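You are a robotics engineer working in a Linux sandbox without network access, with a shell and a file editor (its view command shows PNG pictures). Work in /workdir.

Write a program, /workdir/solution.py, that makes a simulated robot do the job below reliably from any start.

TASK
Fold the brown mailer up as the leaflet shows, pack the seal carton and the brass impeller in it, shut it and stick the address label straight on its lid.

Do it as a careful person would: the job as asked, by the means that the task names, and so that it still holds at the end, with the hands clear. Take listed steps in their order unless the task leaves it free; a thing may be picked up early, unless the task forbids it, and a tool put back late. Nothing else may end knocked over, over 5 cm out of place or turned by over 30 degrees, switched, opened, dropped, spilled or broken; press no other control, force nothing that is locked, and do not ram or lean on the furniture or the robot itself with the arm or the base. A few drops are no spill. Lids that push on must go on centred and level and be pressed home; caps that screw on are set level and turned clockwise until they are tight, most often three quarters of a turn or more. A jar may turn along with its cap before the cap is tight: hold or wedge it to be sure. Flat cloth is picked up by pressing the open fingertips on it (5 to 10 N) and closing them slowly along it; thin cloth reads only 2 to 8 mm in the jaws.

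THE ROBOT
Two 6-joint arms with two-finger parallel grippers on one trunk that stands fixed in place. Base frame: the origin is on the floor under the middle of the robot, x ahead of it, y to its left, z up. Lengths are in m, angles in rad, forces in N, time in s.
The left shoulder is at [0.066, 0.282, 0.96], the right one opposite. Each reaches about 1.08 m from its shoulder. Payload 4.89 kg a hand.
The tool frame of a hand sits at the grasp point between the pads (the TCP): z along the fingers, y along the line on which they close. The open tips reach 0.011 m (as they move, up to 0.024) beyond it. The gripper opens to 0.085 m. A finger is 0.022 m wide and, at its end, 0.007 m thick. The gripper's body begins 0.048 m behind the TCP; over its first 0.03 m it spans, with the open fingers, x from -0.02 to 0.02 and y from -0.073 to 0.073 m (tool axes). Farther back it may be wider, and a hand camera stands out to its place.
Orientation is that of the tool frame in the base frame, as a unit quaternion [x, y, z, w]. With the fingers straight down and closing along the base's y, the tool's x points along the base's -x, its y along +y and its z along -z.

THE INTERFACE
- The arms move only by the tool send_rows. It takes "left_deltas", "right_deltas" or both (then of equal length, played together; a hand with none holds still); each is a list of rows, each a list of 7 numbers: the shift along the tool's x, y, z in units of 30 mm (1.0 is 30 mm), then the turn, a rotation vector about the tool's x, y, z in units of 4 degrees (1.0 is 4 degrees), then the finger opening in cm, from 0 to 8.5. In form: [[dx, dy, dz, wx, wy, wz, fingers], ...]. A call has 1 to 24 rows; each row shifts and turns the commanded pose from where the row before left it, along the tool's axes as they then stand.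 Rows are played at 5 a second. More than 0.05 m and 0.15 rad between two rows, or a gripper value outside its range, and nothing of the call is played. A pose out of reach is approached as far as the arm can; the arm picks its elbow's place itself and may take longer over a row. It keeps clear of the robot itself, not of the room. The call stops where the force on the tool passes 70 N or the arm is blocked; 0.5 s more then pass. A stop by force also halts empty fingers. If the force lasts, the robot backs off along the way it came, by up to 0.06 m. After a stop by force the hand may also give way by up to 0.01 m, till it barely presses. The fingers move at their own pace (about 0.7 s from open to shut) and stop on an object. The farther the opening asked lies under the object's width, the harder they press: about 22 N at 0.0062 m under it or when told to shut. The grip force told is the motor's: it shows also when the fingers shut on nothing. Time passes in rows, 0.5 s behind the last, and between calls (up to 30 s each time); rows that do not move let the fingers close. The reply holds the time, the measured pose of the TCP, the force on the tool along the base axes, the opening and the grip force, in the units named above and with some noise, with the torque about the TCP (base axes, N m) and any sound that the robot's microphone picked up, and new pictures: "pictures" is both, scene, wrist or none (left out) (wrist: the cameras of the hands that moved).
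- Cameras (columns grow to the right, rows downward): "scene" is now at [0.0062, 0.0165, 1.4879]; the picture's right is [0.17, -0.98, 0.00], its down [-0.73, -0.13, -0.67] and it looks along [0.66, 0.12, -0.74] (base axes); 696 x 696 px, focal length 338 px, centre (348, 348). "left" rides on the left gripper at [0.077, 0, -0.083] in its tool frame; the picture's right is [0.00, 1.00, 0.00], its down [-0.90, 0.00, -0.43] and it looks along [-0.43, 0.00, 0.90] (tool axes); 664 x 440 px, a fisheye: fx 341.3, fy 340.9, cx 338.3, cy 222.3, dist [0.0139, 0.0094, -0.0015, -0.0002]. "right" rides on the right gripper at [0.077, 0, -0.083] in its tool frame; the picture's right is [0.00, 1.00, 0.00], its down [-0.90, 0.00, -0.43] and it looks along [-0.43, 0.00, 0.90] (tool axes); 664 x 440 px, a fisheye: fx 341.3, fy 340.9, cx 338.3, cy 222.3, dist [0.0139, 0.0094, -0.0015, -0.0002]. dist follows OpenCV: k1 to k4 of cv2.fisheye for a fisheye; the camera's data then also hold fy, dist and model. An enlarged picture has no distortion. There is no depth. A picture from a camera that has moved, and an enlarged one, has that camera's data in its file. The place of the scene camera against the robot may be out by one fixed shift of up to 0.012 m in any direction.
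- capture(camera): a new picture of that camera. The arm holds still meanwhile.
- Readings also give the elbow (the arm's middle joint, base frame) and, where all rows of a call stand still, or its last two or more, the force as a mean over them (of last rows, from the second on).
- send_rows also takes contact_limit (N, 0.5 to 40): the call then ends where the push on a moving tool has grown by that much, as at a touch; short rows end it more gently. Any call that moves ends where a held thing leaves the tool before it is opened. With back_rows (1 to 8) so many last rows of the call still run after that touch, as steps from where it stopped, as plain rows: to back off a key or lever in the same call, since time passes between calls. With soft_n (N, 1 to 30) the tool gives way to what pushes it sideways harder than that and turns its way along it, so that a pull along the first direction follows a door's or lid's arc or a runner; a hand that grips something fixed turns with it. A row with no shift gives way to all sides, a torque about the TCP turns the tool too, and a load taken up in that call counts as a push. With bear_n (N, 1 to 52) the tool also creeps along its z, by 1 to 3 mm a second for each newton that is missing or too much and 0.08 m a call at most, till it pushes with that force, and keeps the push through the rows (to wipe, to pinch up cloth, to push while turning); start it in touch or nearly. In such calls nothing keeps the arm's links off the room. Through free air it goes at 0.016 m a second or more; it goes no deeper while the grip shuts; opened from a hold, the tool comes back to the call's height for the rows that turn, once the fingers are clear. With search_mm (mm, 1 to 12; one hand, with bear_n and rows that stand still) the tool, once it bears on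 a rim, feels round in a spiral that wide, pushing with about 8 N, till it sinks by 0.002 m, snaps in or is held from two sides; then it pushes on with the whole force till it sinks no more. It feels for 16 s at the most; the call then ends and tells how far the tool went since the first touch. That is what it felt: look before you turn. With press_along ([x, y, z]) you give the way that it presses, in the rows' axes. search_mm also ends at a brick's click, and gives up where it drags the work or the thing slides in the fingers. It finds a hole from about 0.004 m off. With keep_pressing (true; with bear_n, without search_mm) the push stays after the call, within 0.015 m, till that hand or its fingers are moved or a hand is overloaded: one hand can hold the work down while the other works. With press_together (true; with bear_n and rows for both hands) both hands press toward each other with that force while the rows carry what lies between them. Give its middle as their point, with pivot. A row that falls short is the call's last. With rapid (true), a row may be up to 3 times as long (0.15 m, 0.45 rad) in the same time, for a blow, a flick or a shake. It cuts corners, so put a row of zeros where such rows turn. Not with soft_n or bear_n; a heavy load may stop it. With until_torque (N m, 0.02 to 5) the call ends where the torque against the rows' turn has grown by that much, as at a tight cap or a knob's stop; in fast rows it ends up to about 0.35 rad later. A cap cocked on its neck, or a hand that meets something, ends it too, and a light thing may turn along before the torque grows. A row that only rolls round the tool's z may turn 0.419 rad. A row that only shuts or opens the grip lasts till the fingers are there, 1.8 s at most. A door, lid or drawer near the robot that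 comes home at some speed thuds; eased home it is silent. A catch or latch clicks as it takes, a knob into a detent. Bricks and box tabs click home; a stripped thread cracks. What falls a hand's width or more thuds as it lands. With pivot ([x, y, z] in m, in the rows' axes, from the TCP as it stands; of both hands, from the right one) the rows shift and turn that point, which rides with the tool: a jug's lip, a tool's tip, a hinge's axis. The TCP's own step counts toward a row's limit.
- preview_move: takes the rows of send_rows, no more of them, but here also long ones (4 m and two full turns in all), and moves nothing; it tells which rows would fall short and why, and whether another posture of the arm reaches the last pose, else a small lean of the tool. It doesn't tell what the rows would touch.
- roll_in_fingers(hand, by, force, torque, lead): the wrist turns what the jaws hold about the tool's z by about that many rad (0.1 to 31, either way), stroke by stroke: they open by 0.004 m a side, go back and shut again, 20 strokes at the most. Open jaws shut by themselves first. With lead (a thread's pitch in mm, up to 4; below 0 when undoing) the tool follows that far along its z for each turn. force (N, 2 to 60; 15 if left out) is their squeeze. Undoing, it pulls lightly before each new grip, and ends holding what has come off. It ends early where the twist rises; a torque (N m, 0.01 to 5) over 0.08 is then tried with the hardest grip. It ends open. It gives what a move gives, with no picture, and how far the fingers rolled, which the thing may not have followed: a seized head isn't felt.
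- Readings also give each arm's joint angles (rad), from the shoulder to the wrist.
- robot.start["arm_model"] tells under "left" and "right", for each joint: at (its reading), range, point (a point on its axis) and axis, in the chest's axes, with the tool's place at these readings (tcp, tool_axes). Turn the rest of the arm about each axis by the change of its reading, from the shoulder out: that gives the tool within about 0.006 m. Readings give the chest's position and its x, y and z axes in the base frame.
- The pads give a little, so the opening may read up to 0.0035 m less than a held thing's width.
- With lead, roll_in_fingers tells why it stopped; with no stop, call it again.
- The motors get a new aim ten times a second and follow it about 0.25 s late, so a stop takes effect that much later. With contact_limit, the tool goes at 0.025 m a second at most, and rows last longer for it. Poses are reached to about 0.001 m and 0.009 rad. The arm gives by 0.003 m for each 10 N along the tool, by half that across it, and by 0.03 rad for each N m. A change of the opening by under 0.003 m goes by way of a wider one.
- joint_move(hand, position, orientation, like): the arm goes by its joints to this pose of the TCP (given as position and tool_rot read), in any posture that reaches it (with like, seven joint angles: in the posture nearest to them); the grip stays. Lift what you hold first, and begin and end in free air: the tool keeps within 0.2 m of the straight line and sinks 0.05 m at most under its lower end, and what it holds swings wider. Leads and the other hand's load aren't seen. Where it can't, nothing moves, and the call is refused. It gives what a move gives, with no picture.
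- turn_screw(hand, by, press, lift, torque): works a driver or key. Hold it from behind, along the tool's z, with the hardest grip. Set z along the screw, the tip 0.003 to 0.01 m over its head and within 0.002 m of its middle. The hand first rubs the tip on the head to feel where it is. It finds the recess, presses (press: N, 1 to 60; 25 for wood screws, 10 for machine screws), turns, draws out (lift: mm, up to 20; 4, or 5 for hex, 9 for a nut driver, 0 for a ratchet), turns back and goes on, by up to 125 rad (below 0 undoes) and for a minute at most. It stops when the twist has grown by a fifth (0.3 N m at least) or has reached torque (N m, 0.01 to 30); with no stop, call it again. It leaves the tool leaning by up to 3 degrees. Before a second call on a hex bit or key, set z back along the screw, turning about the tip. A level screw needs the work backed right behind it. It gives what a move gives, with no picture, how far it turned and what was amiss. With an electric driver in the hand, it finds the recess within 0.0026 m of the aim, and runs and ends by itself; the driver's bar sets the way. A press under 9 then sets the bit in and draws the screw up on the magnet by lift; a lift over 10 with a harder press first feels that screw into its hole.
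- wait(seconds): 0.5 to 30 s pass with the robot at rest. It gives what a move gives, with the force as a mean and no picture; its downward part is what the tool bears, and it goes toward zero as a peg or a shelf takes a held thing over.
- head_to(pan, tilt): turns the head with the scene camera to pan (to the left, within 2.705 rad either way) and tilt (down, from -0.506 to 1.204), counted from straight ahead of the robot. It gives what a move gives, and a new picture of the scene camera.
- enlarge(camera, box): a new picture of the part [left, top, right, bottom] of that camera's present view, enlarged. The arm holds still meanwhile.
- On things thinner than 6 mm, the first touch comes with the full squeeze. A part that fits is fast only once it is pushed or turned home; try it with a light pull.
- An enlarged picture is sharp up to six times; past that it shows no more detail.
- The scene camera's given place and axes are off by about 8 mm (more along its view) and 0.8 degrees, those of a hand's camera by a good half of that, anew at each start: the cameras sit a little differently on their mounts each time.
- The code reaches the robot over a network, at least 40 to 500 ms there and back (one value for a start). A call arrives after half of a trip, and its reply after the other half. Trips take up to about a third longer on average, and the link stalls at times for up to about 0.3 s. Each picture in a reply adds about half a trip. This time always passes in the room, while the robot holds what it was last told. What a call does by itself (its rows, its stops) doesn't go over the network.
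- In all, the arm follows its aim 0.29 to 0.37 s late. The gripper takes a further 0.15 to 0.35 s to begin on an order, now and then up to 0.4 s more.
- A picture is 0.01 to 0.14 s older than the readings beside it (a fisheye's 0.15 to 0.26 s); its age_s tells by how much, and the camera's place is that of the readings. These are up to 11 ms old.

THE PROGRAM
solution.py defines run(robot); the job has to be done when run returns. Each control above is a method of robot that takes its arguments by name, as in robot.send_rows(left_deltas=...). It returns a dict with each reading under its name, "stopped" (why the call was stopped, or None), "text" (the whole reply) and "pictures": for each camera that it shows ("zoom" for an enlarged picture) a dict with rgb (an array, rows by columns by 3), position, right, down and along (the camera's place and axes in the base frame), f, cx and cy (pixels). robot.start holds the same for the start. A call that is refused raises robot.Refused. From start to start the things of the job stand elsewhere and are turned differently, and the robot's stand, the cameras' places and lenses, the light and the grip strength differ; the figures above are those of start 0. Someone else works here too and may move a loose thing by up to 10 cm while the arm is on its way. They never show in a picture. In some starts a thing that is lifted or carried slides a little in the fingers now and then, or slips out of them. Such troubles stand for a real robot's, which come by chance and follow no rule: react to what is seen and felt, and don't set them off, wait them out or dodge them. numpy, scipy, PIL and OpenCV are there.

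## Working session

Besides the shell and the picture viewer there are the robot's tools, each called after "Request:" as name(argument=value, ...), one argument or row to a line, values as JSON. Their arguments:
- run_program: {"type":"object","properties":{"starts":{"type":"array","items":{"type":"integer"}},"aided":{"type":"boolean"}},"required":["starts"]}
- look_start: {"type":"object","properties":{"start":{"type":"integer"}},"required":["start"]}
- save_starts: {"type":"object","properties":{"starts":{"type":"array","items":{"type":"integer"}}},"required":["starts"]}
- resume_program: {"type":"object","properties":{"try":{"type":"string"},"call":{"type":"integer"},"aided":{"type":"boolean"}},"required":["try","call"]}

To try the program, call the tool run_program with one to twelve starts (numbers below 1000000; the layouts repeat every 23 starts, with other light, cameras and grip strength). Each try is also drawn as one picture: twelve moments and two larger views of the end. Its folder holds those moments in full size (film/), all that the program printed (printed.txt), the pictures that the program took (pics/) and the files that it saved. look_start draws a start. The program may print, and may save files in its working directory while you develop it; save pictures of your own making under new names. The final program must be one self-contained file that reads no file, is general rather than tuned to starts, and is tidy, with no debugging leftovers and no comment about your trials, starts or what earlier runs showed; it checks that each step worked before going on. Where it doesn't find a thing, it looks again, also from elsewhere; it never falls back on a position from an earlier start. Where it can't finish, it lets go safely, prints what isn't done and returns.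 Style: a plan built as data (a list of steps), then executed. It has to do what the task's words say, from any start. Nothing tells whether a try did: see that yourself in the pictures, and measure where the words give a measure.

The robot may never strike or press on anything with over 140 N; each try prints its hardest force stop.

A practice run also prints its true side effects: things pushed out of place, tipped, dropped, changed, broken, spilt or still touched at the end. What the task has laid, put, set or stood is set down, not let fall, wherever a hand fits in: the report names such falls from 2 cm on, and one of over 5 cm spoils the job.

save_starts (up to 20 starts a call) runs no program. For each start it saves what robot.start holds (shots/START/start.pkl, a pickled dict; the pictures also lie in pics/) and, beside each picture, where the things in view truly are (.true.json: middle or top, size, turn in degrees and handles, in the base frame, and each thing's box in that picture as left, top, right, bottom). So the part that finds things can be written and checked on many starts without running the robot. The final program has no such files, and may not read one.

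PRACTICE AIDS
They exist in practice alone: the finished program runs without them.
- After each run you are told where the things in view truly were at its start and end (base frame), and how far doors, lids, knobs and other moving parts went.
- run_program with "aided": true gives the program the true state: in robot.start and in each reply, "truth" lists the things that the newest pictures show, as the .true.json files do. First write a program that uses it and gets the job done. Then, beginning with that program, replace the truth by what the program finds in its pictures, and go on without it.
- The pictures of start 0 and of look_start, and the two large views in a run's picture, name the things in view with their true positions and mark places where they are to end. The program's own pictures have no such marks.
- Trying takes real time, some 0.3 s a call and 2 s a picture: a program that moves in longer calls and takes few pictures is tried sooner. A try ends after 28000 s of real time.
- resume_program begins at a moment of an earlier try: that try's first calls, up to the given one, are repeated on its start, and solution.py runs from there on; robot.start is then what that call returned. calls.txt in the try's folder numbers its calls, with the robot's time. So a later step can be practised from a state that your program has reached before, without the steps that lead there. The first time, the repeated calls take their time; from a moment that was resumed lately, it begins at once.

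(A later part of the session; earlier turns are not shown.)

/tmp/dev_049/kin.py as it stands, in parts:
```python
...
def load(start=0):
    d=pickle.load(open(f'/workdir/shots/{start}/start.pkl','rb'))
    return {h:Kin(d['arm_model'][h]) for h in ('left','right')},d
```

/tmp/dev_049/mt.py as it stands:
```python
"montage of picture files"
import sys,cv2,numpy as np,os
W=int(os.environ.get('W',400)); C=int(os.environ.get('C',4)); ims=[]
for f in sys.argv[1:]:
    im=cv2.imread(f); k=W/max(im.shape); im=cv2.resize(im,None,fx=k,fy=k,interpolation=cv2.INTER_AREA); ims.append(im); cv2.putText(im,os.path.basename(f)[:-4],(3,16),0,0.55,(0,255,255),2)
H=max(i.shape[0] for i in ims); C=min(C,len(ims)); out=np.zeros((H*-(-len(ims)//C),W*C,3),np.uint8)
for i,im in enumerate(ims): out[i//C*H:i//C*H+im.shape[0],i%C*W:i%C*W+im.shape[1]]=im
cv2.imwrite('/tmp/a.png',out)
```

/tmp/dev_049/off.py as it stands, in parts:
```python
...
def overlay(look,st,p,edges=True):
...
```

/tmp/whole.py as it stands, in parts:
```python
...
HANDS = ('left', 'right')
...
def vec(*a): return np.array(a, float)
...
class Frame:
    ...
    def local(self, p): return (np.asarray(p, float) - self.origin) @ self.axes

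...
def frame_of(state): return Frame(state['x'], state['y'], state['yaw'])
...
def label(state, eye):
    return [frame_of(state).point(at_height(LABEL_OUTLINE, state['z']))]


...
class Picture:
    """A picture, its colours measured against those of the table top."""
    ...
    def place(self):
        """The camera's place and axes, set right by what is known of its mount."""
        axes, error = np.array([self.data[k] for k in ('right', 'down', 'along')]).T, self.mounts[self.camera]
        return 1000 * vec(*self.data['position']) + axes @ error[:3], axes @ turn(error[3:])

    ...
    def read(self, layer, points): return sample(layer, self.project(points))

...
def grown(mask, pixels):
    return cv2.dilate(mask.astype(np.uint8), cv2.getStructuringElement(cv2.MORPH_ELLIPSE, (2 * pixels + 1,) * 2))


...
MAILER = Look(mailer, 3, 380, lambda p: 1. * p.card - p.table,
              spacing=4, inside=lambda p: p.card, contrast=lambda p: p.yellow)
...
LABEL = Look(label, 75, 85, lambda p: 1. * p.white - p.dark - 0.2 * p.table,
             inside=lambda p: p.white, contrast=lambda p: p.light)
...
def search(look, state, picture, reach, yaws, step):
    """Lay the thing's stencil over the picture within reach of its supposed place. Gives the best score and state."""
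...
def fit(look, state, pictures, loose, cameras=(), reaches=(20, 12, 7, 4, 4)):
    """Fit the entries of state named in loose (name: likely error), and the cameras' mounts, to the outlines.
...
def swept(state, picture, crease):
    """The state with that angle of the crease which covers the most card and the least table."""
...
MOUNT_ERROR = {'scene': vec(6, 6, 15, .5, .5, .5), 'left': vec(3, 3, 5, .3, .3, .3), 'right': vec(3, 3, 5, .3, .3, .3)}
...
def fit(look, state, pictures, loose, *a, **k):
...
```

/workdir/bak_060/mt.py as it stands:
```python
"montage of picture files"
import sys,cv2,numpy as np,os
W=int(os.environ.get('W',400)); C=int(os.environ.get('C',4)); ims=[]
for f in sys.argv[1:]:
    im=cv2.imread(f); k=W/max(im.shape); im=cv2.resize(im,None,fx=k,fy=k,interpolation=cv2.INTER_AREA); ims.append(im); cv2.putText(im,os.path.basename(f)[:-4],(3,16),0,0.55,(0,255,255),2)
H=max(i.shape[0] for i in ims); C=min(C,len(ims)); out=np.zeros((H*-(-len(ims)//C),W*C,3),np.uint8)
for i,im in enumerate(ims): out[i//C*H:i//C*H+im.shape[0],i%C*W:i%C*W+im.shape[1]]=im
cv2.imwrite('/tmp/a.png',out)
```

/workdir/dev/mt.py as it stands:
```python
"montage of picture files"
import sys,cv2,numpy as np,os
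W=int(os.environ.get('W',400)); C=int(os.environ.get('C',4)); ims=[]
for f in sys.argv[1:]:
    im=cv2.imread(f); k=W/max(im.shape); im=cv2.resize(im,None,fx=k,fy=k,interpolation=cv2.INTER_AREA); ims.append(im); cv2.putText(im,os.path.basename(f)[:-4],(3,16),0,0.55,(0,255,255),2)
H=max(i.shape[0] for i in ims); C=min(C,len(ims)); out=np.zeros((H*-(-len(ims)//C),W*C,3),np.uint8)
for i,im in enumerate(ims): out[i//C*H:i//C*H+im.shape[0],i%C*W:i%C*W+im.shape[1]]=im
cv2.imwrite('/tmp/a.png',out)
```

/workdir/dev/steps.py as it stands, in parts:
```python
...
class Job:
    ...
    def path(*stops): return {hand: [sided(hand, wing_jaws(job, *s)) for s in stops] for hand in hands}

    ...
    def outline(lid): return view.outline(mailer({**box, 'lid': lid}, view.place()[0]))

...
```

View /tmp/a.png

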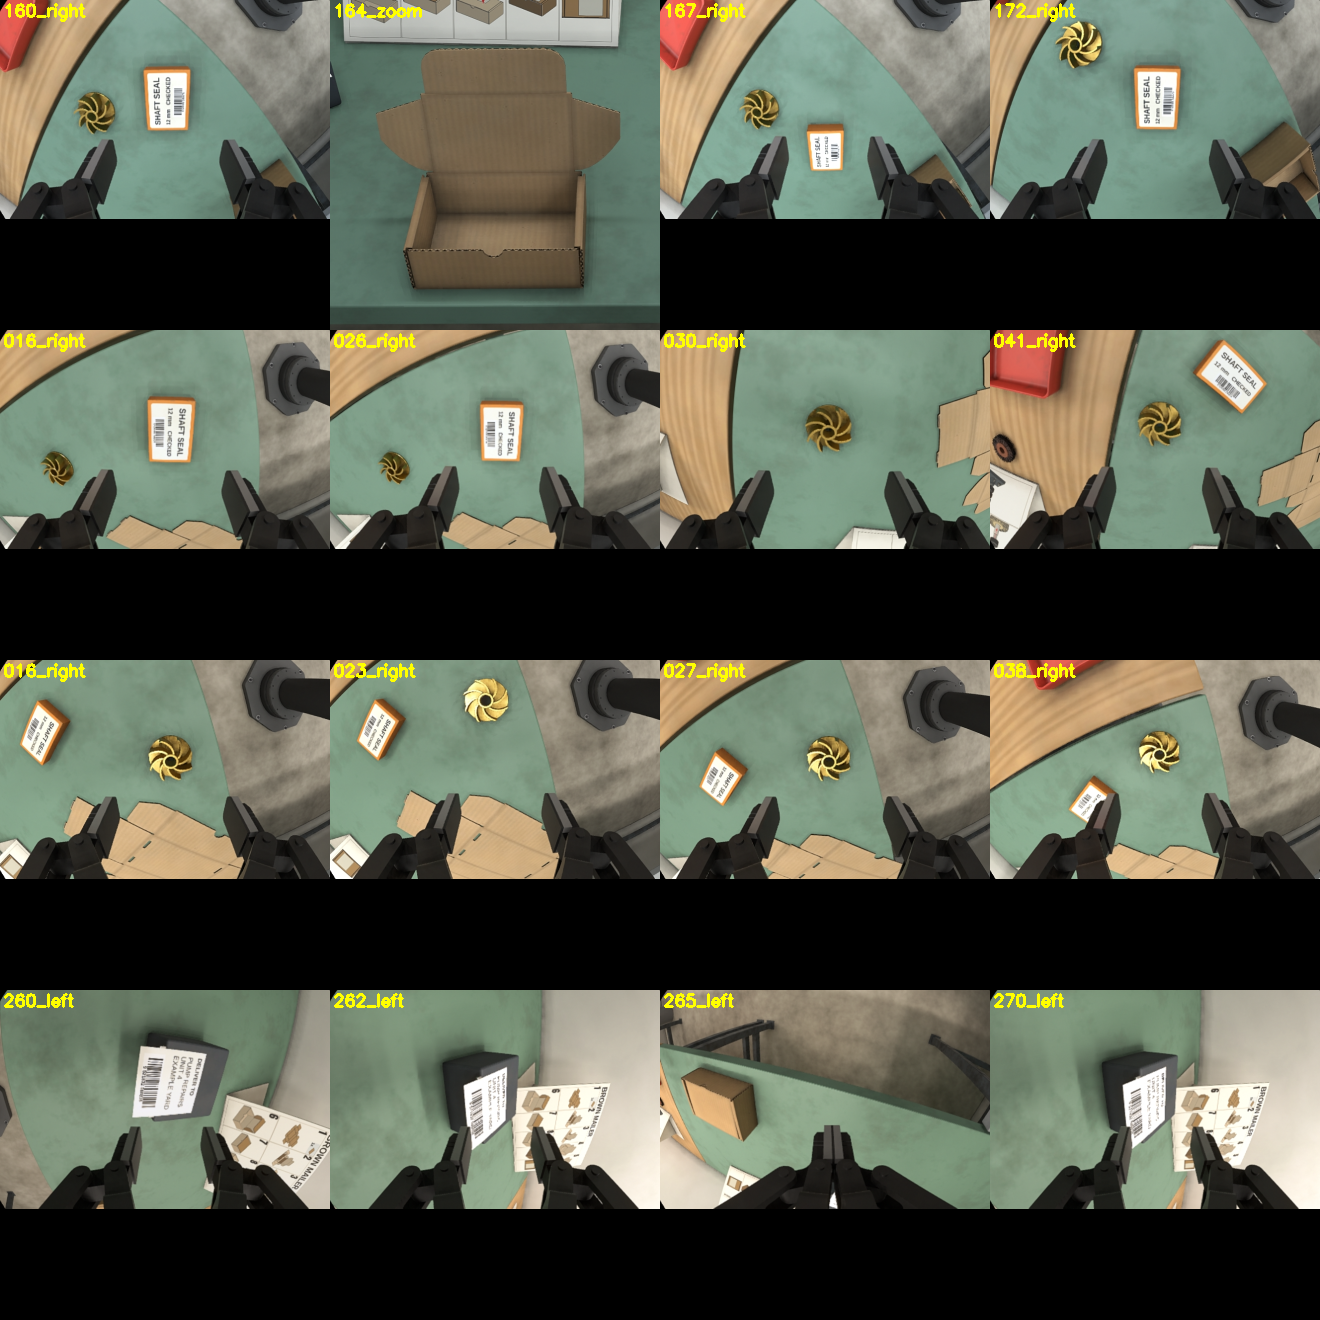

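```bash
cd /workdir && P=runs/061_start; W=440 C=3 python3 dev/mt.py ${P}22/pics/{243,249,256,265}_zoom.png ${P}57/pics/{244,246}_zoom.png; cat dev/hook.py | head -80; ls dev
```

```text
# ---------------------------------------------------------------- development log
import time, traceback, pickle, base64, sys
np.set_printoptions(precision=1, suppress=True, linewidth=220)
STOP_AFTER, RESUME, LOG, TRUE, JOB = 99, None, [], {}, []


def note(*a):
    LOG.append(' '.join(str(x) for x in a))
    if 'LOCAL' in globals(): print(LOG[-1], flush=True)
    else: open('log.txt', 'w').write('\n'.join(LOG) + '\n')


def short(n): return ''.join(w[0] for w in n.split()).upper() if ' ' in n else n[0].upper() + n[1]
TRUE_NAMES = {'front': 'front wall', 'back': 'back wall', 'tuck': 'tuck flap', 'wing': 'lid wing', 'outer': 'outer wall', 'top': 'wall top', 'inner': 'inner wall'}
def true_angle(c): return TRUE.get('brown mailer ' + ' '.join(c.split()[:-1] + [TRUE_NAMES.get(c.split()[-1], c.split()[-1])]), {}).get('now')


def box_error(state):
    t = TRUE.get('brown mailer')
    if not t: return str(place_of(state))
    e = frame_of(state).local(1000 * vec(*t['centre']))
    return 'true-est(%.1f %.1f z%.1f yaw %.1f tilt %s)' % (*e, (t['yaw'] + 90 - state['yaw'] + 180) % 360 - 180, t['tilt'])


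class Spy:
    def __init__(s, robot): s.r, s.start, s.Refused, s.n, s.seen, s.t = robot, robot.start, robot.Refused, 0, set(), 0
    def __getattr__(s, name):
        def call(**k):
            r = getattr(s.r, name)(**k); s.n += 1; s.t = r.get('time_s', s.t)
            TRUE.update({t['name']: t for t in r.get('truth') or []})
            if name == 'send_rows':
                t = [l for l in r['text'].split('time_s')[0].strip().split('\n') if l and 'changed by as much' not in l]
                t += [l for l in r['text'].split('time_s')[-1].split('\n')[1:] if l and not l.startswith(('left_', 'right_', 'chest', 'head pan', 'left joints', 'right joints', 'stops so far'))]
                if r['stopped'] and not t and 'as much' not in r['stopped']: t = [r['stopped']]
                t = [l for l in t if not (l.startswith('hardest') and l in s.seen)]; s.seen |= set(t)
                if t: note('    c%d !!' % s.n, ' | '.join(t)[:230])
                if VERBOSE and JOB:
                    a = JOB[0].arms; a.reading = r
                    note('      c%d' % s.n, *[h[0].upper() + str(a.at(h)[:3]) + ' F' + str(a.force(h)) + ' g%.1f' % a.gap(h) for h in HANDS if h + '_deltas' in k], 'touch' if r['stopped'] else '')
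            return r
        return call


VERBOSE = 'LOCAL' not in globals()
plain_fit, plain_find, plain_run = fit, Job.find, run


def fit(look, state, pictures, loose, *a, **k):
    q, s = plain_fit(look, state, pictures, loose, *a, **k)
    if look is MAILER:
        note('    fit c%d q%.2f' % (JOB[0].robot.n, q), box_error(s), *['%s %.0f/%s' % (short(c), s[c], '%.0f' % true_angle(c) if true_angle(c) is not None else '?') for c in loose if c in PANELS])
    elif look is HELD_LABEL: note('    held label q%.2f' % q, {k: round(s[k], 1) for k in loose})
    else:
        t = TRUE.get('address label'); note('    label fit q%.2f' % q, place_of(s), t and (t['centre'], t['yaw'], t['tilt'], t['foot_top_z']))
    return q, s


def find(self, look, pictures, reach):
    ok = plain_find(self, look, pictures, reach); t = TRUE.get({CARTON: 'seal carton', IMPELLER: 'brass impeller', LABEL: 'address label'}[look])
    note('    find c%d' % self.robot.n, look.shape.__name__, ok, place_of(self.places[look]) if ok else '', 'true', t and vec(1000 * t['centre'][0], 1000 * t['centre'][1], t['yaw']))
    return ok
Job.find = find
plain_init = Job.__init__
def init(self, robot): plain_init(self, robot); JOB[:] = [self]; RESUME and restore(self)
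Job.__init__ = init
LOOKS = {'c': CARTON, 'i': IMPELLER, 'l': LABEL}


def state_of(job):
    r = lambda v: [round(float(x), 3) for x in v]
    return dict(box={k: round(float(v), 2) for k, v in job.box.items()}, places={k: {a: round(float(b), 2) for a, b in job.places[v].items()} for k, v in LOOKS.items() if v in job.places},
                mounts={k: r(v) for k, v in job.eyes.mounts.items()}, colours={k: r(v) for k, v in job.eyes.colours.items()}, target={k: r(v) for k, v in job.arms.target.items()},
                edge=r([*job.table.edge.origin[:2], job.table.edge.yaw]), frame=r([*job.arms.frame.origin[:2], job.arms.frame.yaw]))


def restore(job):
    S = RESUME[1]; job.box = S['box']; job.places = {LOOKS[k]: v for k, v in S['places'].items()}
    job.eyes.mounts.update({k: vec(*v) for k, v in S['mounts'].items()}); job.eyes.colours.update({k: vec(*v) for k, v in S['colours'].items()})
core.py
dbg.py
drop.sh
dry.py
e1.py
e2.py
e3.py
e4.py
e5.py
e6.py
e7.py
e8.py
ends.py
f1.py
f2.py
f3.py
f4.py
g1.py
hook.py
kin.py
lay.py
lib0.py
lib1.py
lib2.py
loc.py
loc2.py
mont.py
mt.py
off.py
rep.py
rep2.py
route.py
see.py
stat.py
steps.py
t.py
th1.py
th2.py
tk1.py
tp1.py
tr1.py
tr2.py
tv1.py
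tv2.py
tv3.py
tv4.py
tv5.py
tv6.py
tv7.py
vis.py
```

View /tmp/a.png

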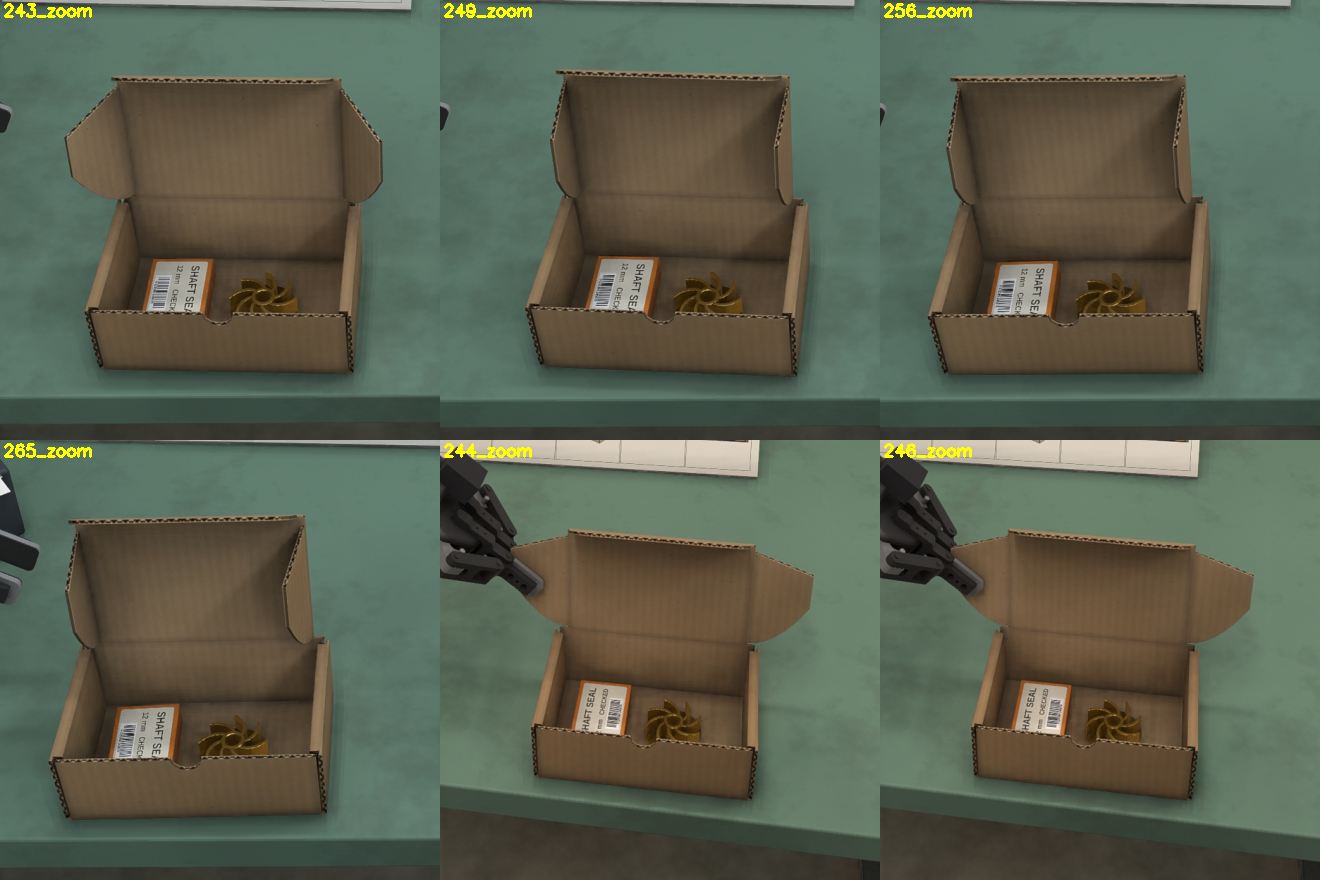

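```bash
cd /workdir && cat dev/off.py | head -60; echo ------; cat dev/rep2.py | head -60; echo -----; cat dev/tv7.py | head -50; sed -n 80,140p dev/hook.py; cat res.sh mk.sh
```

```text
import pickle,sys,time,glob,json,os
sys.path.insert(0,'/workdir/dev')
from lay import things
exec(open('/workdir/dev/core.py').read()+open('/workdir/dev/see.py').read())
np.set_printoptions(precision=1,suppress=True,linewidth=200)
def loadpics(d,M=None,C=None):
    M=M or {c:np.zeros(6) for c in ('scene','left','right')}; C={} if C is None else C; out={}
    for f in sorted(glob.glob(d+'/pics/*.png')):
        n=os.path.basename(f)[:-4]; j=json.load(open(f[:-4]+'.json')); j['rgb']=cv2.imread(f)[:,:,::-1]
        c=n.split('_')[1]; out[n]=Picture(j,'scene' if c=='zoom' else c,M,C)
    return out,M,C
def overlay(look,st,p,edges=True):
    im=np.ascontiguousarray(p.data['rgb'][:,:,::-1])
    for f in look.shape(st,p.place()[0]):
        rim=np.linspace(f,np.roll(f,-1,0),4,endpoint=False,axis=1).reshape(-1,3)
        cv2.polylines(im,[np.round(p.project(rim)*8).astype(np.int32)],True,(0,255,255),1,cv2.LINE_AA,3)
    if edges and look.inside:
        mix,n,seen,_=seen_edges(look,st,p,4); P=p.project(mix@np.vstack(look.shape(st,p.place()[0]))); r=seen-(P*n).sum(1)
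        for q,k in zip(P+n*r[:,None],r): cv2.circle(im,tuple(np.round(q).astype(int)),2,(255,0,0) if abs(k)<1.5 else (0,0,255),-1)
    return im
def fine_truth(T):
    "pose of a flat blank from all its panels' centres"
    C={'':(0,0),' front wall':(0,-87.95),' back wall':(0,87.95),' lid':(0,174.2),' tuck flap':(0,256.5)}
    for n,s in (('right',1),('left',-1)):
        for k,(x,y) in {'front ear':(115.8,-88),'back ear':(115.8,88),'lid wing':(108,172),'outer wall':(124.75,0),'wall top':(159.75,0),'inner wall':(194.7,0)}.items(): C[f' {n} {k}']=(s*x,y)
    A=np.array([C[k] for k in C if 'brown mailer'+k in T]); B=np.array([T['brown mailer'+k]['centre'][:2] for k in C if 'brown mailer'+k in T])*1000
    a,b=A-A.mean(0),B-B.mean(0); th=np.degrees(np.arctan2((a[:,0]*b[:,1]-a[:,1]*b[:,0]).sum(),(a*b).sum())); R=turn_z(th)[:2,:2]
    return vec(*(B.mean(0)-R@A.mean(0)),th+90),np.abs(b-a@R.T).max()
------
"replica with cameras"
from rep import *
import rep
from lay import things
RAYS={}
def rays(c,H,W):
    k=(c['f'],c['cx'],c['cy'],H,W)
    if k not in RAYS:
        v,u=np.mgrid[:H,:W]+0.5; x,y=(u-c['cx'])/c['f'],(v-c['cy'])/c.get('fy',c['f'])
        if 'dist' in c:
            r=np.hypot(x,y)+1e-9; a=r.copy()
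            for _ in range(8): a=r/np.polyval([*c['dist'][::-1],1],a*a)
            D=np.dstack([x/r*np.sin(a),y/r*np.sin(a),np.cos(a)])
        else: D=np.dstack([x,y,1+0*x]); D/=np.linalg.norm(D,axis=2)[...,None]
        if 'dist' not in c and c['f']>400: return D.astype(np.float32)
        RAYS[k]=D.astype(np.float32)
    return RAYS[k]
def proj(c,Q):
    x,y,z=Q.T
    if 'dist' in c:
        r=np.hypot(x,y)+1e-9; a=np.minimum(np.arctan2(r,z),1.6); k=a*np.polyval([*c['dist'][::-1],1],a*a)/r
    else: k=1/np.maximum(z,0.02)
    return np.c_[c['cx']+c['f']*k*x,c['cy']+c.get('fy',c['f'])*k*y]-0.5
class Cam(Robot):
    def __init__(s,start=0,seed=0,**k):
        T=things(start); m=T['brown mailer']
        l=T['address label']; a=np.radians(l['yaw']+90); T.setdefault('label feeder',dict(centre=[l['centre'][0]+.035*np.cos(a),l['centre'][1]+.035*np.sin(a)],yaw=l['yaw']))
        items={n:(*T[n]['centre'][:2],T[n]['yaw']) for n in ('seal carton','brass impeller','label feeder')}
        s.edge=0.65 if start in (6,10,12,13,14,18) else 0.6
        super().__init__(o=m['centre'][:2],yaw=m['yaw'],edge=s.edge,items=items,start=start,seed=seed,**k)
        s.cams={n:{a:b for a,b in c.items() if a!='rgb'} for n,c in load(start)[1]['pictures'].items()}
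        s.err={n:(s.rng.normal(0,1,3)*[.004,.004,.008]*(1 if n=='scene' else .5),rv(np.radians(s.rng.normal(0,.45 if n=='scene' else .25,3)))) for n in s.cams}
        l=T['address label']; s.label=('world',np.array([(-1,-1,0),(1,-1,0),(1,1,0),(-1,1,0)])*0.0475@rv([0,0,np.radians(l['yaw'])]).T+l['centre'])
        s.pics=[]; s.start['pictures']={'scene':s.picture('scene')}
    def body(s,n): i=s.m.body(n).id; return s.d.xpos[i],s.d.xmat[i].reshape(3,3)
    def label_at(s):
        p,R=s.body(s.label[0]); return s.label[1]@R.T+p
    def send_rows(s,**k):
        r=super().send_rows(**k); L=s.label_at(); p,R=s.body('left'); tip=p+R[:,2]*0.015; new=None
        if s.label[0]=='world' and s.g['left']==0 and np.linalg.norm(L-tip,axis=1).min()<0.03: new='left'; print('  label gripped at',((L[np.linalg.norm(L-tip,axis=1).argmin()]-p)@R*1000).round(1))
        if s.label[0]=='left' and s.g['left']>0.002:
            p,R=s.body('lid'); s.label=('lid',np.array([(-1,-1,0),(1,-1,0),(1,1,0),(-1,1,0)])*0.0475+[0.0195,0.1759,-0.0018])
        if new: s.label=(new,(L-p)@R)
        return r
    def picture(s,n,box=None):
        c=dict(s.cams[n]); H,W=(696,696) if n=='scene' else (440,664)
        if n!='scene':
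            p,R=s.pose(n); c['position']=p+R@[0.077,0,-0.083]; c['right']=R[:,1]; c['down']=R@[-0.9033,0,-0.4291]; c['along']=R@[-0.4291,0,0.9033]
        if box:
            z=min(696/(box[2]-box[0]),6); c.update(f=c['f']*z,cx=(c['cx']-box[0])*z,cy=(c['cy']-box[1])*z); H=W=int(round((box[2]-box[0])*z))
        A=np.array([c[k] for k in ('right','down','along')]).T; e=c['position']+A@s.err[n][0]; A=A@s.err[n][1]; D=rays(c,H,W)
        im=np.full((H,W,3),(120,116,116),np.float32); Z=np.full((H,W),9.,np.float32); up=np.array([0,0,1.])
        F=[f for f in s.polys()]; p,R=s.body('seal carton')
        F.append((np.array([(-1,-1,0),(1,-1,0),(1,1,0),(-1,1,0)])*[.032,.0205,0]@R.T+p+R[:,2]*0.0098,R[:,2],np.array([.95,.92,.88,1])))
        L=s.label_at(); nn=np.cross(L[1]-L[0],L[2]-L[0]); nn/=np.linalg.norm(nn); F+=[(L,k*nn,np.array([.95,.92,.88,1])) for k in (1,-1)]
        for P,nr,col in F:
            if (e-P[0])@nr<=0: continue
            Q=(P-e)@A; N=nr@A
            if Q[:,2].max()<0.02: continue
            cen=Q.mean(0); u=Q[0]-cen; Q=Q[np.argsort(np.arctan2((Q-cen)@np.cross(N,u),(Q-cen)@u))]
-----
exec(open('/workdir/dev/off.py').read())
ims=[]
for s in (1,3,9,11,16,18):
    P,M,C=loadpics('runs/045_start%d'%s); T=things(s)
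    for f in glob.glob('runs/045_start%d/pics/*.true.json'%s): T.update({t['name']:t for t in json.load(open(f))['things']})
    c=1000*vec(*T['seal carton']['centre']); row=[]
    ks=[k for k,p in P.items() if p.camera=='right' and k[:3]!='000'][:2]+[k for k in P if 'scene' in k][-1:]
    for k in ks:
        p=P[k]; g=table_grid(c[0]-70,c[0]+70,c[1]-70,c[1]+70,1,19)
        rgb=p.read(np.asarray(p.data['rgb']),g).astype(np.uint8)[::-1,::-1,::-1]
        cl=np.zeros(p.table.shape+(3,),np.uint8)
        for m,col in ((p.table,(0,120,0)),(p.card,(40,80,140)),(p.orange,(0,100,255)),(p.brass,(0,220,220)),(p.white,(255,255,255)),(p.dark,(120,0,0))): cl[m]=col
        row+=[rgb,p.read(cl,g).astype(np.uint8)[::-1,::-1]]
    ims.append(np.hstack(row))
cv2.imwrite('/tmp/a.png',cv2.resize(np.vstack(ims),None,fx=1.3,fy=1.3))
    job.eyes.mounts.update({k: vec(*v) for k, v in S['mounts'].items()}); job.eyes.colours.update({k: vec(*v) for k, v in S['colours'].items()})
    job.arms.target = {k: vec(*v) for k, v in S['target'].items()}; job.arms.frame = Frame(*S['frame'])
    job.table = Table.__new__(Table); job.table.edge = Frame(*S['edge']); job.table.places = job.places; job.table.clearance = np.full((251, 326), 99.); job.eyes.take('scene')


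STATES = []
def logged(i, step):
    def action(job, *a):
        if RESUME and i < RESUME[0]: return True
        if i > STOP_AFTER: raise SystemExit
        if job.table:
            STATES.append(repr((i, job.robot.n, job.attempt, state_of(job))))
            if 'LOCAL' in globals(): LOCAL(i, job)
            else: open('states.txt', 'w').write('\n'.join(STATES) + '\n')
        ok = 'raised'
        try:
            ok = step.action(job, *a); return ok
        finally:
            A = {c: true_angle(c) for c in PANELS if c != 'floor' and true_angle(c) is not None}
            note('%d %s: %s c%d t%.0f' % (i, step.action.__name__, ok, job.robot.n, job.robot.t), *['%s=%.0f' % (short(c), v) for c, v in A.items() if abs(v) > 2 and not (i > 13 and abs(v - 90) < 3)])
            if not ok or ok == 'raised': BRIEF.append('%d:%s' % (i, step.action.__name__))
    return step._replace(action=action)
BRIEF = []
PLAN = [logged(i, s) for i, s in enumerate(PLAN)]


def run(robot):
    spy = Spy(robot); TRUE.update({t['name']: t for t in robot.start.get('truth') or []})
    try: plain_run(spy)
    except SystemExit: pass
    except Exception: note(traceback.format_exc()); print(traceback.format_exc()[-600:])
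    print('repeats', *BRIEF)
#!/bin/bash
# res.sh RUN START OLD_STEP NEW_STEP STOP_AFTER ["extra"] : build for resume; prints call number
python3 - "$@" <<'P'
import sys,subprocess
run,start,old,new,stop=sys.argv[1:6]; extra=sys.argv[6] if len(sys.argv)>6 else ''
st=[eval(l) for l in open(f'/workdir/runs/{run}_start{start}/states.txt').read().strip().split('\n')]
i,call,att,S=[s for s in st if s[0]==int(old)][0]
subprocess.run(['./mk.sh',f'RESUME=({new},{S!r}); STOP_AFTER={stop}\n{extra}'],cwd='/workdir'); print('call',call)
P
#!/bin/bash
cat dev/core.py dev/see.py dev/route.py dev/steps.py dev/hook.py > solution.py
[ -n "$1" ] && echo "$1" >> solution.py
python3 -c "import ast;ast.parse(open('solution.py').read())"
```

```bash
cd /workdir && for d in runs/05[1258]_start* runs/060_start*; do f=$d/log.txt; [ -f $f ] || continue; y=$(python3 -c "
import sys
st=[eval(l) for l in open('$d/states.txt').read().strip().split('\n')]
print('%.0f %.0f'%(st[-1][3]['box']['x'],st[-1][3]['box']['y']))"); echo "$(basename $d) [$y] $(grep -B3 'pinch_wings' $f | grep ' fit ' | sed 's/true-est([^)]*)//; s/ *fit c[0-9]*//; s/Ba.*Li [^ ]*//' | tr '\n' '|')"; done | sort -t'[' -k2.5 -n | awk '{print}' 
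```

```text
055_start42 [687 -49]  q0.85   LW 90/92 RW 90/92|
051_start19 [686 -40]  q0.86   LW 92/94 RW 90/94|
052_start24 [686 -37]  q0.84   LW 92/94 RW 91/96|
058_start47 [689 -26]  q0.85   LW 90/93 RW 91/94|
055_start30 [692 -22]  q0.90   LW 99/93 RW 90/94|
058_start48 [686 -22]  q0.89   LW 94/102 RW 94/100|
060_start30 [691 -22]  q0.93   LW 95/94 RW 92/96|
051_start8 [691 -20]  q0.86   LW 90/93 RW 91/93|
052_start28 [686 -17]  q0.75   LW 90/94 RW 89/92|
060_start51 [697 -17]  q0.89   LW 90/94 RW 89/92|
051_start7 [686 -16]  q0.85   LW 89/92 RW 90/93|
058_start30 [686 -16]  q0.88   LW 92/96 RW 90/93|
060_start53 [684 -15]  q0.86   LW 94/95 RW 91/94|
052_start26 [710 -10]  q0.73   LW 89/95 RW 102/94| q0.86   LW 90/95 RW 90/94|
052_start25 [691 -8]  q0.89   LW 93/96 RW 92/95|
058_start49 [694 -7]  q0.88   LW 90/93 RW 87/90|
055_start31 [697 -5]  q0.85   LW 93/97 RW 92/95|
052_start32 [696 9]  q0.90   LW 89/92 RW 89/92|
055_start41 [734 19]  q0.88   LW 88/91 RW 91/95|
058_start40 [685 22]  q0.90   LW 92/95 RW 95/95|
060_start50 [689 23]  q0.85   LW 90/93 RW 92/95|
052_start35 [735 26]  q0.90   LW 90/93 RW 95/93|
055_start40 [693 27]  q0.90   LW 92/96 RW 95/96|
060_start40 [692 29]  q0.85   LW 91/94 RW 95/94|
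051_start17 [689 32]  q0.86   LW 91/94 RW 96/94|
051_start18 [732 32]  q0.85   LW 91/94 RW 89/92|
052_start27 [687 34]  q0.81   LW 91/93 RW 97/92|
058_start37 [737 36]  q0.91   LW 89/92 RW 91/95|
052_start38 [689 38]  q0.81   LW 89/92 RW 91/94|
058_start23 [677 40]  q0.89   LW 90/93 RW 91/94|
055_start37 [743 43]  q0.94   LW 91/93 RW 91/94|
060_start23 [680 44]  q0.89   LW 90/94 RW 91/94|
060_start37 [736 44]  q0.87   LW 91/94 RW 89/94|
052_start29 [743 50]  q0.91   LW 89/93 RW 91/95|
052_start23 [684 53]  q0.79   LW 91/94 RW 96/92|
058_start46 [689 53]  q0.85   LW 92/94 RW 87/90|
052_start36 [748 60]  q0.90   LW 91/94 RW 89/95|
060_start52 [736 64]  q0.84   LW 91/95 RW 89/92|
051_start14 [740 67]  q0.85   LW 90/93 RW 89/92|
052_start34 [688 76]  q0.95   LW 90/93 RW 88/94|
055_start33 [743 81]  q0.89   LW 92/96 RW 90/95|
051_start10 [743 86]  q0.92   LW 90/93 RW 90/92|
051_start16 [689 95]  q0.90   LW 93/95 RW 91/95|
055_start39 [684 95]  q0.91   LW 90/94 RW 93/94|
```

```bash
cd /workdir && cat > dev/tw1.py <<'EOF'
"offline: calibrate as the survey does, for an unaided run"
exec(open('/workdir/dev/off.py').read())
def lazy(d):
    M={c:np.zeros(6) for c in ('scene','left','right')}; C={}; names=sorted(os.path.basename(f)[:-4] for f in glob.glob(d+'/pics/*.png')); cache={}
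    def get(n):
        n=next(k for k in names if k.startswith(n))
        if n not in cache:
            j=json.load(open(f'{d}/pics/{n}.json')); j['rgb']=cv2.imread(f'{d}/pics/{n}.png')[:,:,::-1]; c=n.split('_')[1]
            cache[n]=Picture(j,'scene' if c=='zoom' else c,M,C)
        return cache[n]
    first=get('000_scene'); sv=[n for n in names if not n.startswith('000')][:10]
    views=[get(n) for n in sv if 'scene' not in n]
    _,box=search(MAILER,{'x':810,'y':55,'yaw':0},first,330,range(-180,180,6),6)
    q,box=fit(MAILER,box,views,{'x':30,'y':30,'yaw':10},cameras=list(MOUNT_ERROR),reaches=(40,25,12,7,4,4))
    return get,names,q
TRAY={'front':90,'back':85,'lid':0,'tuck':55,**{f'{h} {p}':90 for h in HANDS for p in ('outer','top','inner')},**{f'{h} {e} ear':88 for h in HANDS for e in ('front','back')}}
if __name__=='__main__':
    get,names,q=lazy('runs/061_start22'); print(q)
    st={**TRAY,'x':678,'y':194,'yaw':2}
    for n,a in (('243',54),('249',93),('256',93),('258',93),('265',93),('267',93)):
        p=get(n); w={'left wing':a,'right wing':a}; s={**st,**w}
        for c in w: s=swept(s,p,c)
        sw=[s[c] for c in w]
        q,s=fit(MAILER,s,[p],{'x':8,'y':8,'yaw':4,'back':4,'lid':4,**dict.fromkeys(w,15)})
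        print(n,sw,round(q,2),{k:round(s[k],1) for k in ('x','y','yaw','back','lid',*w)}); st=s
        cv2.imwrite(f'/tmp/w{n}.png',overlay(MAILER,s,p))
    get,names,q=lazy('runs/061_start58')
    for n in ('260','262','268','270'):
        p=get(n); s={'x':890,'y':386,'yaw':-4,'z':75}
        sc,s=search(LABEL,s,p,130,np.arange(-45,45,10),3); q,s2=fit(LABEL,s,[p],{'x':8,'y':8,'yaw':8},reaches=(10,6,4,4))
        print(n,round(sc,2),s,round(q,2),s2); cv2.imwrite(f'/tmp/l{n}.png',overlay(LABEL,s2,p))
EOF
python3 dev/tw1.py; W=600 C=2 python3 dev/mt.py /tmp/w249.png /tmp/w265.png /tmp/l262.png /tmp/l270.png
```

```text
0.9766355140186916
243 [105.0, 0.0] 0.33 {'x': np.float64(681.5), 'y': np.float64(194.7), 'yaw': np.float64(-1.5), 'back': np.float64(84.3), 'lid': np.float64(-0.1), 'left wing': np.float64(107.8), 'right wing': np.float64(0.0)}
249 [110.0, 5.0] 0.24 {'x': np.float64(685.2), 'y': np.float64(196.5), 'yaw': np.float64(-3.0), 'back': np.float64(84.0), 'lid': np.float64(0.2), 'left wing': np.float64(110.0), 'right wing': np.float64(13.1)}
256 [110.0, 55.0] 0.39 {'x': np.float64(680.2), 'y': np.float64(188.1), 'yaw': np.float64(0.1), 'back': np.float64(82.9), 'lid': np.float64(1.1), 'left wing': np.float64(106.1), 'right wing': np.float64(63.2)}
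258 [105.0, 60.0] 0.47 {'x': np.float64(680.1), 'y': np.float64(187.7), 'yaw': np.float64(0.2), 'back': np.float64(83.0), 'lid': np.float64(2.0), 'left wing': np.float64(106.0), 'right wing': np.float64(63.4)}
265 [80.0, 85.0] 0.97 {'x': np.float64(677.8), 'y': np.float64(194.8), 'yaw': np.float64(1.4), 'back': np.float64(82.3), 'lid': np.float64(2.5), 'left wing': np.float64(88.6), 'right wing': np.float64(85.3)}
267 [90.0, 95.0] 0.94 {'x': np.float64(677.8), 'y': np.float64(194.8), 'yaw': np.float64(1.4), 'back': np.float64(82.2), 'lid': np.float64(2.7), 'left wing': np.float64(88.6), 'right wing': np.float64(98.2)}
260 0.64 {'x': 893, 'y': 386, 'yaw': np.int64(-5), 'z': 75} 0.99 {'x': np.float64(891.0664539590167), 'y': np.float64(384.827376884311), 'yaw': np.float64(-3.821407610439655), 'z': 75}
262 0.57 {'x': 893, 'y': 383, 'yaw': np.int64(-5), 'z': 75} 0.84 {'x': np.float64(893.7229424303747), 'y': np.float64(384.2657048588109), 'yaw': np.float64(-3.980620012667106), 'z': 75}
268 0.5 {'x': 893, 'y': 386, 'yaw': np.int64(-5), 'z': 75} 0.99 {'x': np.float64(891.6046350340216), 'y': np.float64(384.7595874758904), 'yaw': np.float64(-3.7256924003584047), 'z': 75}
270 0.56 {'x': 893, 'y': 383, 'yaw': np.int64(-5), 'z': 75} 0.99 {'x': np.float64(890.9280946029186), 'y': np.float64(384.4671566936655), 'yaw': np.float64(-4.032614004314648), 'z': 75}
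```

View /tmp/a.png

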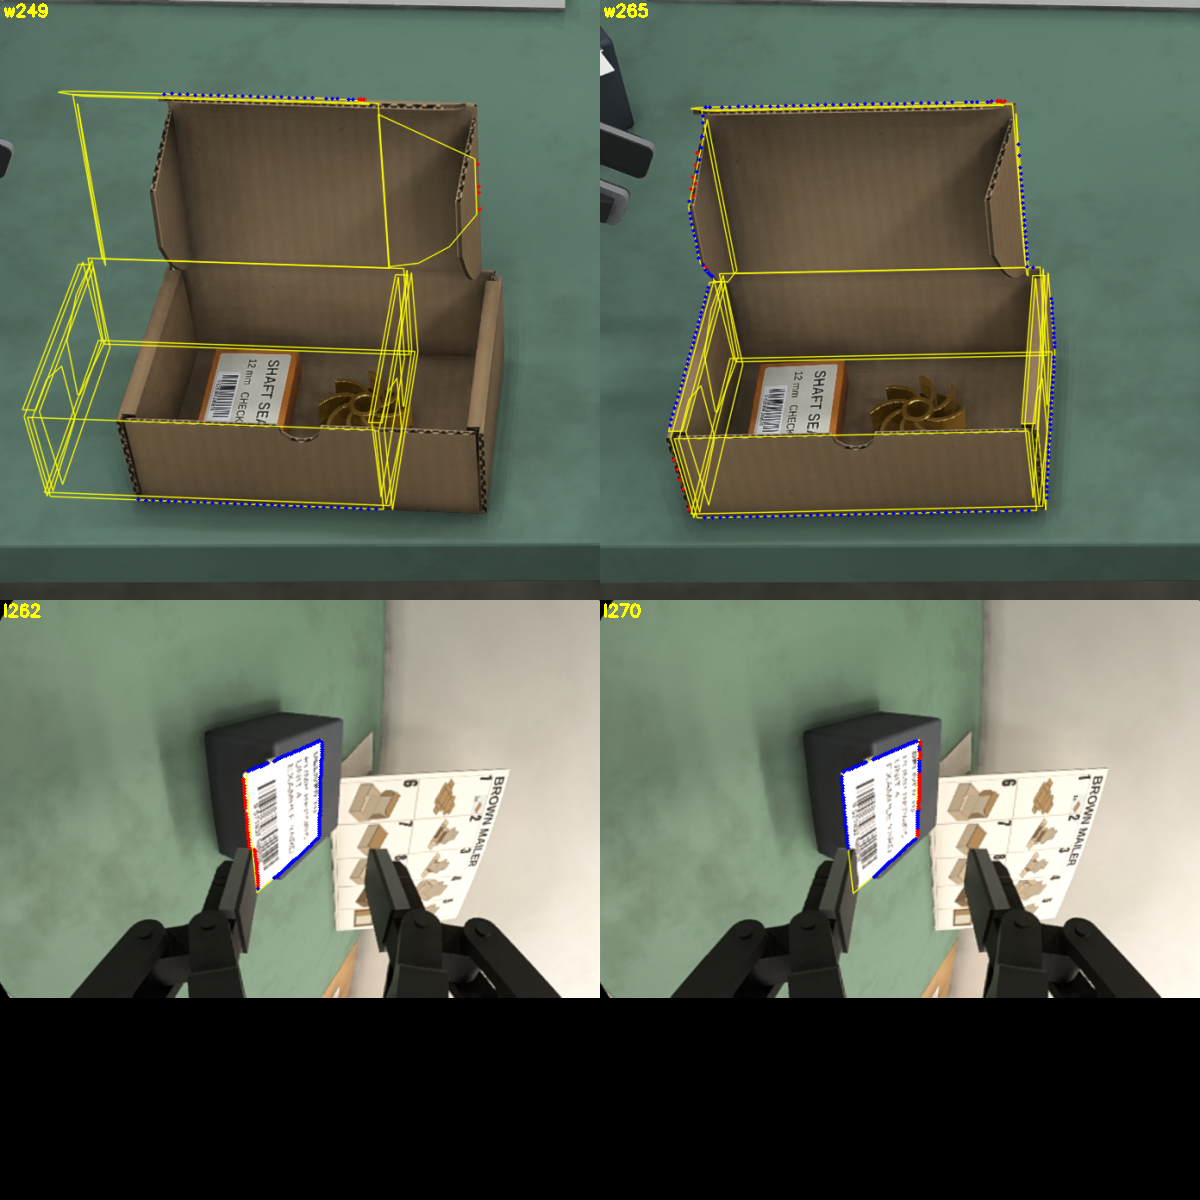

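```bash
cd /workdir && cat > dev/tw2.py <<'EOF'
exec(open('/workdir/dev/tw1.py').read().split("if __name__")[0])
get,names,q=lazy('runs/061_start22')
def edge_on(s,p):
    ex,ey,_=frame_of(s).local(p.place()[0]); return [round(float(np.degrees(np.arctan2(62-ey,k*ex-81.8))),1) for k in (-1,1)]
st={**TRAY,'x':680,'y':150,'yaw':0,'left wing':54,'right wing':54}
st=search(MAILER,st,get('243'),40,range(-6,7,2),3)[1]
for n,a in (('243',54),('243',54),('249',93),('256',93),('256',93),('258',93)):
    p=get(n); w={'left wing':a,'right wing':a}; s={**st,**w}
    for c in w: s=swept(s,p,c)
    sw=[s[c] for c in w]
    q,s=fit(MAILER,s,[p],{'x':8,'y':8,'yaw':4,'back':4,'lid':4,**dict.fromkeys(w,15)})
    print(n,sw,round(q,2),{k:round(float(s[k]),1) for k in ('x','y','yaw','back','lid',*w)},edge_on(s,p)); st=s
    cv2.imwrite(f'/tmp/w{n}.png',overlay(MAILER,s,p))
# sensitivity of the right wing's estimate to where the box was thought to be
p=get('249'); s0=fit(MAILER,{**st,'left wing':93,'right wing':93},[p],{'x':8,'y':8,'yaw':4,'back':4,'lid':4,'left wing':15,'right wing':15},reaches=(40,20,12,7,4,4))[1]
print(s0['y'])
for dy in (-8,-5,-3,0,3,5,8):
    s={**s0,'y':s0['y']+dy,'left wing':93,'right wing':93}
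    for c in ('left wing','right wing'): s=swept(s,p,c)
    sw=s['left wing'],s['right wing']
    q,s=fit(MAILER,s,[p],{'x':8,'y':8,'yaw':4,'back':4,'lid':4,'left wing':15,'right wing':15})
    print(dy,sw,round(q,2),round(s['y'],1),round(s['left wing'],1),round(s['right wing'],1))
EOF
python3 dev/tw2.py
cat > dev/tw3.py <<'EOF'
"label fit in the close view: from the search, and from the last estimate"
exec(open('/workdir/dev/tw1.py').read().split("if __name__")[0])
L={20:(713,395,17),21:(815,382,-19),22:(927,456,37),54:(798,383,-13),55:(858,358,-15),56:(748,493,-10),57:(823,490,-5),58:(890,386,-4),59:(898,437,22),60:(773,440,24)}
for st,(x,y,yaw) in L.items():
    get,names,q=lazy(f'runs/061_start{st}'); a,b=[n for n in names if 'left' in n and int(n[:3])>100][:2]
    loose={'x':8,'y':8,'yaw':8}; s={'x':x,'y':y,'yaw':0,'z':75}
    s=search(LABEL,s,get(a),130,np.arange(-45,45,10),3)[1]; q1,s1=fit(LABEL,s,[get(a)],loose,reaches=(10,6,4,4))
    s=search(LABEL,s1,get(b),130,np.arange(-45,45,10),3)[1]; q2,s2=fit(LABEL,s,[get(b)],loose,reaches=(10,6,4,4))
    q3,s3=fit(LABEL,s1,[get(b)],loose,reaches=(10,6,4,4))
    e=lambda s:vec(s['x']-x,s['y']-y,s['yaw']-yaw)
    print(st,'far %.2f'%q1,e(s1),'| seed',e(s),'near %.2f'%q2,e(s2),'| from last %.2f'%q3,e(s3))
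EOF
python3 dev/tw3.py
```

```text
243 [55.0, 50.0] 0.95 {'x': 680.3, 'y': 148.9, 'yaw': -1.6, 'back': 83.3, 'lid': 1.2, 'left wing': 52.5, 'right wing': 50.7} [108.3, 84.0]
243 [50.0, 50.0] 0.94 {'x': 680.2, 'y': 148.9, 'yaw': -1.6, 'back': 83.1, 'lid': 1.5, 'left wing': 52.4, 'right wing': 50.7} [108.3, 84.0]
249 [95.0, 75.0] 0.89 {'x': 682.5, 'y': 146.2, 'yaw': -3.1, 'back': 82.3, 'lid': 2.4, 'left wing': 89.0, 'right wing': 80.5} [109.4, 82.8]
256 [50.0, 85.0] 0.34 {'x': 680.3, 'y': 144.1, 'yaw': 0.1, 'back': 80.9, 'lid': 4.7, 'left wing': 53.8, 'right wing': 85.0} [106.4, 85.9]
256 [55.0, 85.0] 0.29 {'x': 680.2, 'y': 147.1, 'yaw': 0.1, 'back': 83.4, 'lid': 0.4, 'left wing': 61.2, 'right wing': 85.0} [106.6, 85.7]
258 [60.0, 85.0] 0.43 {'x': 680.2, 'y': 163.1, 'yaw': 0.1, 'back': 84.9, 'lid': -0.6, 'left wing': 80.3, 'right wing': 85.3} [107.8, 84.5]
146.26626089905238
-8 (80.0, 85.0) 0.95 146.2 89.0 85.1
-5 (85.0, 85.0) 0.95 146.2 89.0 85.1
-3 (85.0, 85.0) 0.94 146.2 89.0 85.1
0 (90.0, 95.0) 0.96 146.3 89.2 97.6
3 (95.0, 95.0) 0.95 146.3 89.2 97.5
5 (95.0, 75.0) 0.89 146.2 89.0 80.5
8 (100.0, 70.0) 0.92 146.2 88.5 80.6
20 far 0.99 [ 1.4 -1.1 -0. ] | seed [ 1.4 -1.1 -2. ] near 1.00 [ 1.1 -1.5 -0.2] | from last 1.00 [ 1.1 -1.5 -0.2]
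21 far 0.99 [ 1.1  0.7 -0.4] | seed [ 1.1  0.7 -6. ] near 0.95 [ 3.1 -0.2 -0.4] | from last 0.95 [ 3.1 -0.2 -0.3]
22 far 0.99 [-0.1  1.1 -0.6] | seed [-0.1  1.1 -2. ] near 1.00 [ 0.8  0.9 -0.6] | from last 1.00 [ 0.8  0.9 -0.6]
54 far 0.99 [-1.6 -0.5 -0.5] | seed [-1.6 -0.5 -2. ] near 0.99 [-2.3 -0.9 -0.7] | from last 0.99 [-2.3 -0.9 -0.6]
55 far 0.99 [-0.1 -0.3  0. ] | seed [-0.1 -0.3  0. ] near 0.99 [-0.7 -0.  -0.1] | from last 0.99 [-0.7 -0.  -0.1]
56 far 0.99 [ 2.4 -1.  -0.6] | seed [5.4 2.  5. ] near 0.91 [ 5.1 -1.3 -0.9] | from last 0.91 [ 5.1 -1.3 -0.9]
57 far 0.99 [-1.1 -1.  -0.1] | seed [-1.1 -1.   0. ] near 1.00 [-1.3 -0.8  0.1] | from last 1.00 [-1.3 -0.8  0.1]
58 far 0.99 [ 1.1 -1.2  0.2] | seed [ 1.1 -1.2 -1. ] near 0.83 [ 3.7 -1.7  0. ] | from last 0.83 [ 3.7 -1.7  0. ]
59 far 0.99 [-1.  -0.  -0.2] | seed [-1. -0.  3.] near 0.99 [-1.6  0.1 -0.4] | from last 0.99 [-1.6  0.1 -0.4]
60 far 0.99 [ 0.2  0.6 -0.3] | seed [0.2 0.6 1. ] near 0.99 [ 0.3  0.5 -0.3] | from last 1.00 [ 0.3  0.5 -0.3]
```

```bash
cd /workdir && for d in runs/05[1258]_start* runs/060_start*; do f=$d/log.txt; [ -f $f ] || continue; grep -B40 'peel_label' $f | grep 'label fit' | tail -1 | awk '{print $3}'; done | sort | uniq -c | tr '\n' ';'; echo; for d in runs/05[1258]_start* runs/060_start*; do grep -m1 'label fit' $d/log.txt | awk '{print $3}'; done | sort | uniq -c | tr '\n' ';'
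cat > dev/tw4.py <<'EOF'
"what does the label fit score where there is no label"
exec(open('/workdir/dev/tw1.py').read().split("if __name__")[0])
L={20:(713,395,17),21:(815,382,-19),22:(927,456,37),54:(798,383,-13),55:(858,358,-15),56:(748,493,-10),57:(823,490,-5),58:(890,386,-4),59:(898,437,22),60:(773,440,24)}
for st,(x,y,yaw) in L.items():
    get,names,q=lazy(f'runs/061_start{st}'); out=[]
    for n in ['000_scene']+[n for n in names if 'left' in n and not n.startswith('000')][:5]:
        p=get(n); keep=p.white.copy()
        hide=grown(p.outline(label({'x':x,'y':y,'yaw':yaw,'z':75},None)),4)>0
        p.white=p.white&~hide
        s=search(LABEL,{'x':810,'y':55,'yaw':0,'z':75},p,550,np.arange(-45,45,10),3)[1]
        out.append(round(float(fit(LABEL,s,[p],{'x':8,'y':8,'yaw':8},reaches=(10,6,4,4))[0]),2))
    print(st,out,flush=True)
EOF
python3 dev/tw4.py
```

```text
      4 q0.87;      1 q0.91;      1 q0.97;     15 q0.99;     17 q1.00;
      7 q0.98;      8 q0.99;     29 q1.00;20 [0.44, 0.43, 0.32, 0.47, 0.76, 0.56]
21 [0.86, 0.47, 0.31, 0.15, 0.26, 0.5]
22 [0.59, 0.38, 0.0, 0.17, 0.53, 0.44]
54 [0.65, 0.43, 0.33, 0.49, 0.52, 0.33]
55 [0.28, 0.43, 0.47, 0.58, 0.3, 0.35]
56 [0.4, 0.34, 0.17, 0.2, 0.22, 0.22]
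57 [0.53, 0.35, 0.24, 0.0, 0.41, 0.47]
58 [0.55, 0.41, 0.0, 0.51, 0.25, 0.45]
59 [0.45, 0.34, 0.33, 0.29, 0.27, 0.42]
60 [0.75, 0.37, 0.0, 0.49, 0.98, 0.67]
```

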